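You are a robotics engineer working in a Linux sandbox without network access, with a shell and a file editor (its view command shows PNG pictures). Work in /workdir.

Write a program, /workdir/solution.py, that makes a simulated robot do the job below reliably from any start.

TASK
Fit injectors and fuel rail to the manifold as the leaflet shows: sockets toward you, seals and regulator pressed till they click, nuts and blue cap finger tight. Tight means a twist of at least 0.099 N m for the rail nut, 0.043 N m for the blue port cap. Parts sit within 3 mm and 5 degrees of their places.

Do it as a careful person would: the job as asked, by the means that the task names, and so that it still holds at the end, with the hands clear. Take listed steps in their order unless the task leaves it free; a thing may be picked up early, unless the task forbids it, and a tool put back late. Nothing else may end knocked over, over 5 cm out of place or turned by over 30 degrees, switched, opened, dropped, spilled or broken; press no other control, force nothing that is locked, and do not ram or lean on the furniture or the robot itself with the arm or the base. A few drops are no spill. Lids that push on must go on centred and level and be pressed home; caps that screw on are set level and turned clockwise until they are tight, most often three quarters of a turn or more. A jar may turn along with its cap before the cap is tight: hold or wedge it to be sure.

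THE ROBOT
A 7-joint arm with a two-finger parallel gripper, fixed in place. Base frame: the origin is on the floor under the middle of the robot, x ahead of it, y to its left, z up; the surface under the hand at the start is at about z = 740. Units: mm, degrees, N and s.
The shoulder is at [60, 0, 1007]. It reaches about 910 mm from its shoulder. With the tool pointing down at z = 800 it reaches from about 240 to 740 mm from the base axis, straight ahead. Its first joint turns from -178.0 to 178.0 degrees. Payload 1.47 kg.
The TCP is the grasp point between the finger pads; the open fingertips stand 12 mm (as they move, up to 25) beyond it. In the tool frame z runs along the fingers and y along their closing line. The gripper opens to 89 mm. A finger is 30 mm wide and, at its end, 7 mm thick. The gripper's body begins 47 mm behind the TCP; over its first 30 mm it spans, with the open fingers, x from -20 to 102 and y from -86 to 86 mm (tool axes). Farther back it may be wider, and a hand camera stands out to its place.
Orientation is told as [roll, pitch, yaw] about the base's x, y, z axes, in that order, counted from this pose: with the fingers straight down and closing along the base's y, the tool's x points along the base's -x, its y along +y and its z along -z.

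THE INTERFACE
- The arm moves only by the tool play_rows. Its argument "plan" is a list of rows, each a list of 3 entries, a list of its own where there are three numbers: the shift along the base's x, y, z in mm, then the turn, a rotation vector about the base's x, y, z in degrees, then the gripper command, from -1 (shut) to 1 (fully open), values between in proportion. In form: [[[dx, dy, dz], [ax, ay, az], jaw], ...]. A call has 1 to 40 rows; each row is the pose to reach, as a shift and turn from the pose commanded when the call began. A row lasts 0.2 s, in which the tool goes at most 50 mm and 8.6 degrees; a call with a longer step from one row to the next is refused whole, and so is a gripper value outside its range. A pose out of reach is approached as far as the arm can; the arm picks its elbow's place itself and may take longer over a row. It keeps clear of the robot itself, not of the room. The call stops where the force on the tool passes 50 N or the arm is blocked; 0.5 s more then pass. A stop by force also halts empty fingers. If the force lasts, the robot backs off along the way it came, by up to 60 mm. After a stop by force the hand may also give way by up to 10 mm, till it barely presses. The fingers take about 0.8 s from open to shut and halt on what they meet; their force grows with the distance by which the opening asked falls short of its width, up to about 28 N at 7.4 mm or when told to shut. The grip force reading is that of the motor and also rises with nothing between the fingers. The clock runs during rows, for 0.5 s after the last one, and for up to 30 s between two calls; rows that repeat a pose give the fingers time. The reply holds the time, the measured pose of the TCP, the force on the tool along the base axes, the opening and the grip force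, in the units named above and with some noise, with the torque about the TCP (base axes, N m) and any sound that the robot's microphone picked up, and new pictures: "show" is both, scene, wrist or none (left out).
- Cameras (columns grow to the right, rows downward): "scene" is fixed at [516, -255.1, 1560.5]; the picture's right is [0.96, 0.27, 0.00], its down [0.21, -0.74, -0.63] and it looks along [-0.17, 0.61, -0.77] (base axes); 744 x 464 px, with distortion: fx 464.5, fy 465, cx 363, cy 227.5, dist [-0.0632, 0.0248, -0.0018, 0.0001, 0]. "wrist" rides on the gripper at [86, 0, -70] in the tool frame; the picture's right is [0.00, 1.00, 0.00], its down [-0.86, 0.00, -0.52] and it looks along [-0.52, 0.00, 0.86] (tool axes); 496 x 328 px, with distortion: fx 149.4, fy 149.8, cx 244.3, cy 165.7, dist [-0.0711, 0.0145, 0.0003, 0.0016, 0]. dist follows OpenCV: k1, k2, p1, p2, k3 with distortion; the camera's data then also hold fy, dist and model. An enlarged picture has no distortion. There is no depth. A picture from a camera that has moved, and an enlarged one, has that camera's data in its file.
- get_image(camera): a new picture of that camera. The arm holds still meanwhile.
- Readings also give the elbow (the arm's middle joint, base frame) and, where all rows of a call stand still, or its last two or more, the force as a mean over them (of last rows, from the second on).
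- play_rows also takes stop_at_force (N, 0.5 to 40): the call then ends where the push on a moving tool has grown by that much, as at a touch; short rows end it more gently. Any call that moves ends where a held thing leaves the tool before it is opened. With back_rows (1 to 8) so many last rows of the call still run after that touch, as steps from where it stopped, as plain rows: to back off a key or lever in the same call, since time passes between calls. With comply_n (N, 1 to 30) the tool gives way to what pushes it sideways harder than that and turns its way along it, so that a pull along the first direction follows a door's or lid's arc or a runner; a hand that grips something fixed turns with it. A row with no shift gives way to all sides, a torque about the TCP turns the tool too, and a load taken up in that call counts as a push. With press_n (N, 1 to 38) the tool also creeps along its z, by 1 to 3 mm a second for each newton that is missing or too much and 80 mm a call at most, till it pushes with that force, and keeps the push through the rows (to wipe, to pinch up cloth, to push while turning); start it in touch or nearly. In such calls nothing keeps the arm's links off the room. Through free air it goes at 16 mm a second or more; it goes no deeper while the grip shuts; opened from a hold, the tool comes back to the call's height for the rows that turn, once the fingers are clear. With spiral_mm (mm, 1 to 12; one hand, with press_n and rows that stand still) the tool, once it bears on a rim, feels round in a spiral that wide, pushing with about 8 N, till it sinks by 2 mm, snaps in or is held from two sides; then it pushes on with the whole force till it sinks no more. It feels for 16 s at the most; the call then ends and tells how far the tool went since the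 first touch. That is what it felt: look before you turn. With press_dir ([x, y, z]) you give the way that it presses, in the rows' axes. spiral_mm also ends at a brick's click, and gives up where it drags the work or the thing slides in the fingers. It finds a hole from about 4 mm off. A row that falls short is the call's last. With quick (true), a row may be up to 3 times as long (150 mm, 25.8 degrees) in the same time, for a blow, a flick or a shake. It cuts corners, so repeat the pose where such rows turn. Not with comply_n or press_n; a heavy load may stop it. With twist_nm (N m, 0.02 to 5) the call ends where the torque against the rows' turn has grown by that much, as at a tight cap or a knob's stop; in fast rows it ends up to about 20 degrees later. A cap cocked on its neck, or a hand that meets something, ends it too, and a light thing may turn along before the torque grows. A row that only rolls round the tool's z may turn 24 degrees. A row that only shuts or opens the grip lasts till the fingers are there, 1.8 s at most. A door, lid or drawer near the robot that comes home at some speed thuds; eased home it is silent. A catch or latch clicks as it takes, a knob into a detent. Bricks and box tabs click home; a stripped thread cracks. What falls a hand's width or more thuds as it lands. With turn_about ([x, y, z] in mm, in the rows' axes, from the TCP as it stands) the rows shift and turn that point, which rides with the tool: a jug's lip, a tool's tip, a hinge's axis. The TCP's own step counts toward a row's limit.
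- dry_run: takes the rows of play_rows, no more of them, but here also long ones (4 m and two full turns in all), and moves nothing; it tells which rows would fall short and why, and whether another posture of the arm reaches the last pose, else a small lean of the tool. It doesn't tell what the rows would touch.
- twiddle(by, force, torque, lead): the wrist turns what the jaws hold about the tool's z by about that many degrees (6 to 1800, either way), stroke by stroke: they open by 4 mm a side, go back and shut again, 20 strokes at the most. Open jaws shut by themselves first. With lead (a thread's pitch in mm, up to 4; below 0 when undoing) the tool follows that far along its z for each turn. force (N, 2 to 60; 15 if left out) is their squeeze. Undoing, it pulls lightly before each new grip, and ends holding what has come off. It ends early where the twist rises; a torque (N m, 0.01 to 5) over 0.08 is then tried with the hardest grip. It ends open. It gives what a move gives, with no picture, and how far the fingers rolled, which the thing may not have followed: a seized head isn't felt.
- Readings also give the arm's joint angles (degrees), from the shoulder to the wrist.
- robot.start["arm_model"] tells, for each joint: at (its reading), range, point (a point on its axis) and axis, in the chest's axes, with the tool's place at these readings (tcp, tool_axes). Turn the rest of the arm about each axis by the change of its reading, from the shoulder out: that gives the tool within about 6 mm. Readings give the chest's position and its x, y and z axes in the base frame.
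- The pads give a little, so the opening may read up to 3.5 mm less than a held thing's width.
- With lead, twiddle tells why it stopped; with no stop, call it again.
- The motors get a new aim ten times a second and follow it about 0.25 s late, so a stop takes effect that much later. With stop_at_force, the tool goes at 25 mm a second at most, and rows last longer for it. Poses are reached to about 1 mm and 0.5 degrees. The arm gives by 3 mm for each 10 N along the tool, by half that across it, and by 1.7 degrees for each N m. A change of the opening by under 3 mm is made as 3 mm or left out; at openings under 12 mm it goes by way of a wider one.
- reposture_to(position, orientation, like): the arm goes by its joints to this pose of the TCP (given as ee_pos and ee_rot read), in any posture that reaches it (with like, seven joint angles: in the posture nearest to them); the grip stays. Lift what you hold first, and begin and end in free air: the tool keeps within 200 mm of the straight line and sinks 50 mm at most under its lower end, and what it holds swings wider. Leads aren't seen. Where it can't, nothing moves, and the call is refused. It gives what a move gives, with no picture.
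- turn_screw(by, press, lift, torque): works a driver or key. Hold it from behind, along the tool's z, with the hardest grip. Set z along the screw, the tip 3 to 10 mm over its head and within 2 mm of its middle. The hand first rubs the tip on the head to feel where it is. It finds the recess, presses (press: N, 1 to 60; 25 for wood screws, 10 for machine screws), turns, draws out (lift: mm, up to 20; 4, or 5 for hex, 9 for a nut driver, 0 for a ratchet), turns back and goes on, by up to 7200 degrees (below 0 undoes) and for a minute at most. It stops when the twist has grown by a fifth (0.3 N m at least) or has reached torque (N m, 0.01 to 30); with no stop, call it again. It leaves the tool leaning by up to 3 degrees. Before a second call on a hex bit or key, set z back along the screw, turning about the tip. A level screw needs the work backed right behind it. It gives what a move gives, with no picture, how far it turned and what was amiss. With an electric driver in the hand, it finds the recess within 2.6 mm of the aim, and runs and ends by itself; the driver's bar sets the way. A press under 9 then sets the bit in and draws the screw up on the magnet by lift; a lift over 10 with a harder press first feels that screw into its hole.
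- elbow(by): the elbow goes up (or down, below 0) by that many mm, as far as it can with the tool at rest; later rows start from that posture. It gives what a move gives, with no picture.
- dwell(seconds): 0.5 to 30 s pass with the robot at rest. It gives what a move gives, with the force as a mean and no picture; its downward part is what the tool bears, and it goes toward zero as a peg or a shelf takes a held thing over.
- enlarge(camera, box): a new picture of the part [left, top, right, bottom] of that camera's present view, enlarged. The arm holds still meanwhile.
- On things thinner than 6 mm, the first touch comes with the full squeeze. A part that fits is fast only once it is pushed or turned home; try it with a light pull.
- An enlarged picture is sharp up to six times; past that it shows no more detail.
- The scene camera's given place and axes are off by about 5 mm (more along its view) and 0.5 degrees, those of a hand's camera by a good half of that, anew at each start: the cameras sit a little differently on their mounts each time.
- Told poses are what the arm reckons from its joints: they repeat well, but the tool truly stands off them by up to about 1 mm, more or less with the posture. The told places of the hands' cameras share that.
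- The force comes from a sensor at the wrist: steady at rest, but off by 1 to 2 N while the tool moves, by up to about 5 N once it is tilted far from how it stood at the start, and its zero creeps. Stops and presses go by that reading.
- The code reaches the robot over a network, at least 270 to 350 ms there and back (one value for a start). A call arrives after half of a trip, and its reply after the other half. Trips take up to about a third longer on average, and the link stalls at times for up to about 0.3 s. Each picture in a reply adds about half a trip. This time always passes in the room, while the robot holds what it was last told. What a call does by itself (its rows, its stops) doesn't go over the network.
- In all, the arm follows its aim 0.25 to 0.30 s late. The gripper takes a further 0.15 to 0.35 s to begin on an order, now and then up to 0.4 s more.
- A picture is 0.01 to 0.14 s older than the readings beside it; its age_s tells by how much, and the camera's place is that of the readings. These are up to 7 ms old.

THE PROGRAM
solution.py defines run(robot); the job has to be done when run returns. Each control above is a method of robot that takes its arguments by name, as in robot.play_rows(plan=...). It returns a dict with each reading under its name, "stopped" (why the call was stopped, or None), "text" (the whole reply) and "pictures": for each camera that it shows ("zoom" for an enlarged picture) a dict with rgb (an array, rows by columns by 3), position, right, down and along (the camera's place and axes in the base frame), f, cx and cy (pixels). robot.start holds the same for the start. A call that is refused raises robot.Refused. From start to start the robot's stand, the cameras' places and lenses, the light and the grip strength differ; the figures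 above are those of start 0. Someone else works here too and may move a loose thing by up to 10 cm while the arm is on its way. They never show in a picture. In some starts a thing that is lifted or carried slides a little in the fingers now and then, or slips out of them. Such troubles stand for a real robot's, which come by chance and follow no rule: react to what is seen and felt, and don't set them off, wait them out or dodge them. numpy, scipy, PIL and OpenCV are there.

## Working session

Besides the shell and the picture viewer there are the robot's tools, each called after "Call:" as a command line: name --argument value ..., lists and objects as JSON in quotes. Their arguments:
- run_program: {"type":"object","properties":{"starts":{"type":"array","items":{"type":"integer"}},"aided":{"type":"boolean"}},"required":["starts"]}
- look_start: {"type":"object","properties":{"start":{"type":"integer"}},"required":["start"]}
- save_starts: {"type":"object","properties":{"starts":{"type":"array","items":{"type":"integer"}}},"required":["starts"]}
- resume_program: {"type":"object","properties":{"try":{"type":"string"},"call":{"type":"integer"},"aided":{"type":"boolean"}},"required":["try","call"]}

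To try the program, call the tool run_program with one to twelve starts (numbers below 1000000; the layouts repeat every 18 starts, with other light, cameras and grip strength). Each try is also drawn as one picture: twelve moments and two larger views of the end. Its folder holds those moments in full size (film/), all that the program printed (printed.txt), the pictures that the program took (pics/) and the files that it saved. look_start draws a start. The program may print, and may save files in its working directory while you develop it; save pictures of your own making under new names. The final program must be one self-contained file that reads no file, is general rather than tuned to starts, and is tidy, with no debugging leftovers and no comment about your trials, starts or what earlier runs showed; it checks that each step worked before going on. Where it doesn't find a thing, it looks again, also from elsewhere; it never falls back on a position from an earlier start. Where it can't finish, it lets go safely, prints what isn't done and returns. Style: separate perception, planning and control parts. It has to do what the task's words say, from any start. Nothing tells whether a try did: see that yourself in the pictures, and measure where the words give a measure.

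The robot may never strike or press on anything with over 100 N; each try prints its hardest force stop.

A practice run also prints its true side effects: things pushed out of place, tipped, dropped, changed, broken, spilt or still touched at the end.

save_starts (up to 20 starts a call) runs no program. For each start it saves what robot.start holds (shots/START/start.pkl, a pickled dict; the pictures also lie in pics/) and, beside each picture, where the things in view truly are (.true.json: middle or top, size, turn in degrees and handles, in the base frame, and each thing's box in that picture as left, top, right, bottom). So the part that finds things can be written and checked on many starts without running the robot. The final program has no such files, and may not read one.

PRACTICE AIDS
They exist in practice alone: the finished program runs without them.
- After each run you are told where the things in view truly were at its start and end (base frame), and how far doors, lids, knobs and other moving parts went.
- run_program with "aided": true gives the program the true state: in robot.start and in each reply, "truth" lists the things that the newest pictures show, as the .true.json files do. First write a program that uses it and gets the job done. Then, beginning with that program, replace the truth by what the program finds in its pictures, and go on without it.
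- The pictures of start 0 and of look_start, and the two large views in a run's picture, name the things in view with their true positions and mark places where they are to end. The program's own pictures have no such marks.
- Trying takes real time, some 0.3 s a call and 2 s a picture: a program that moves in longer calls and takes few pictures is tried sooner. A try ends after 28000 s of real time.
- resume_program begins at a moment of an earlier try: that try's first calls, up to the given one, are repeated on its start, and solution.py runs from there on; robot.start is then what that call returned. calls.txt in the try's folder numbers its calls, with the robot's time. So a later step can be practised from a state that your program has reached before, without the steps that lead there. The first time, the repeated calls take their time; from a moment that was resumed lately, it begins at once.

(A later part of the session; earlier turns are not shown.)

View /workdir/v/a.png

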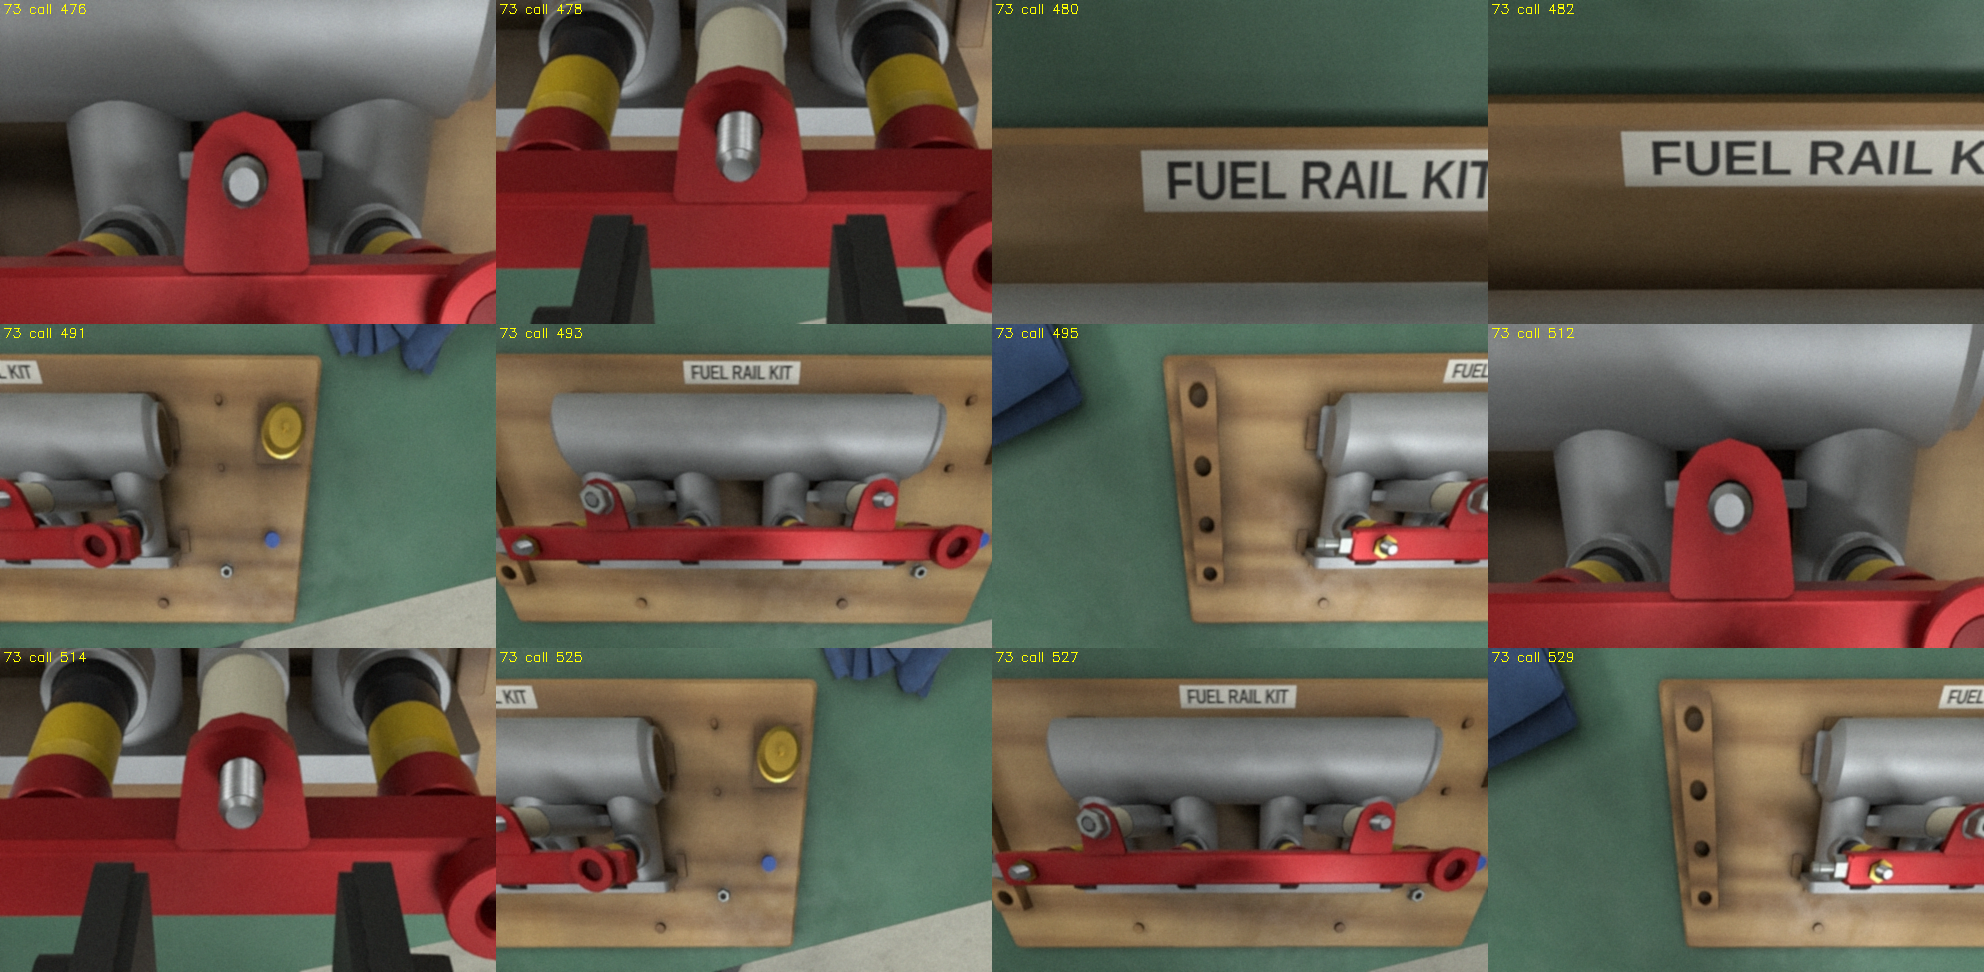

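View /workdir/v/b.png

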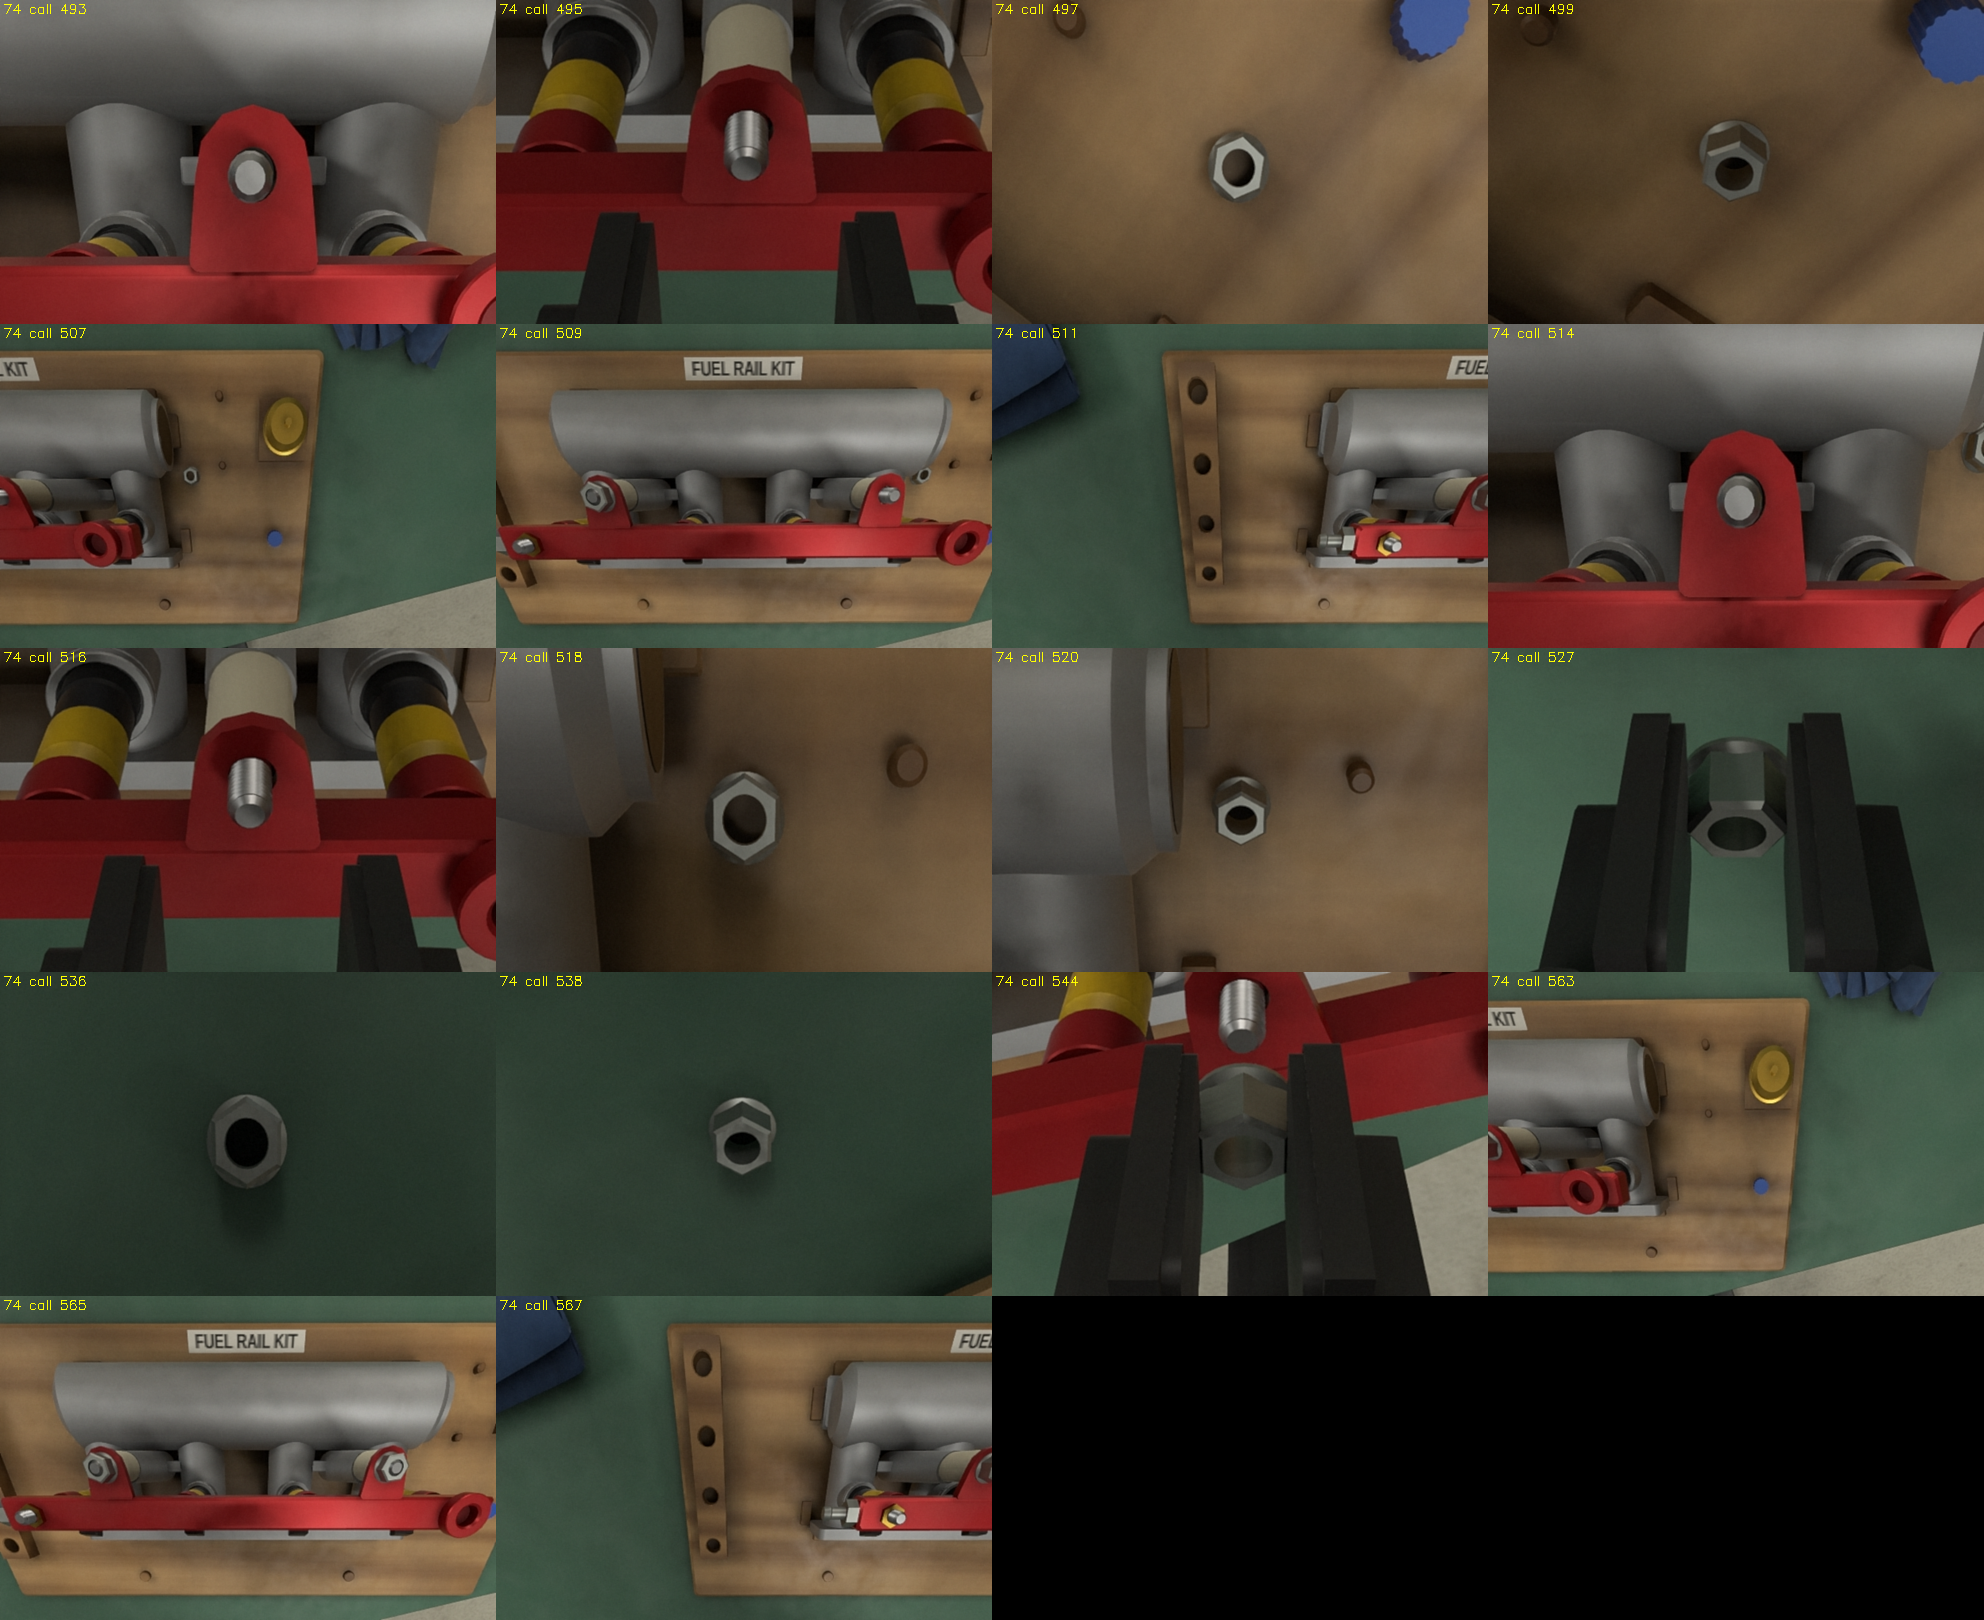

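View /workdir/v/c.png

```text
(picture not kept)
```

View /workdir/v/d.png

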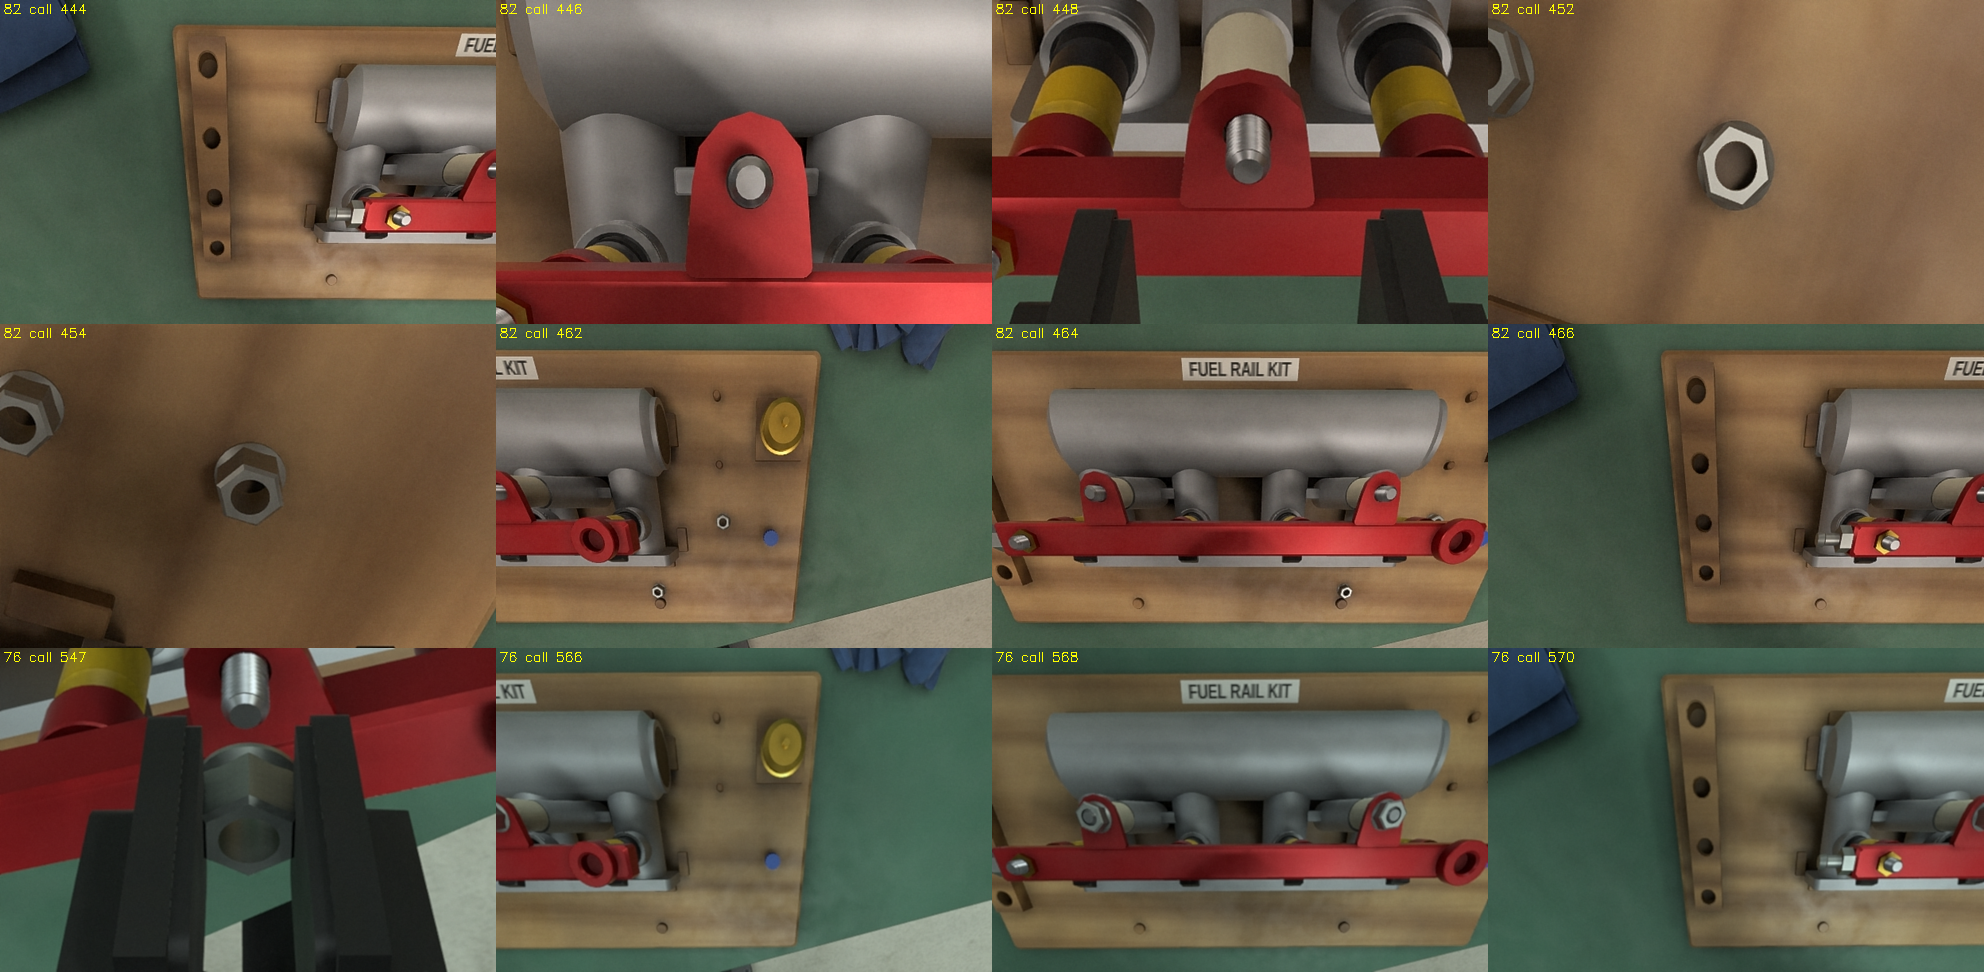

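View /workdir/v/e.png

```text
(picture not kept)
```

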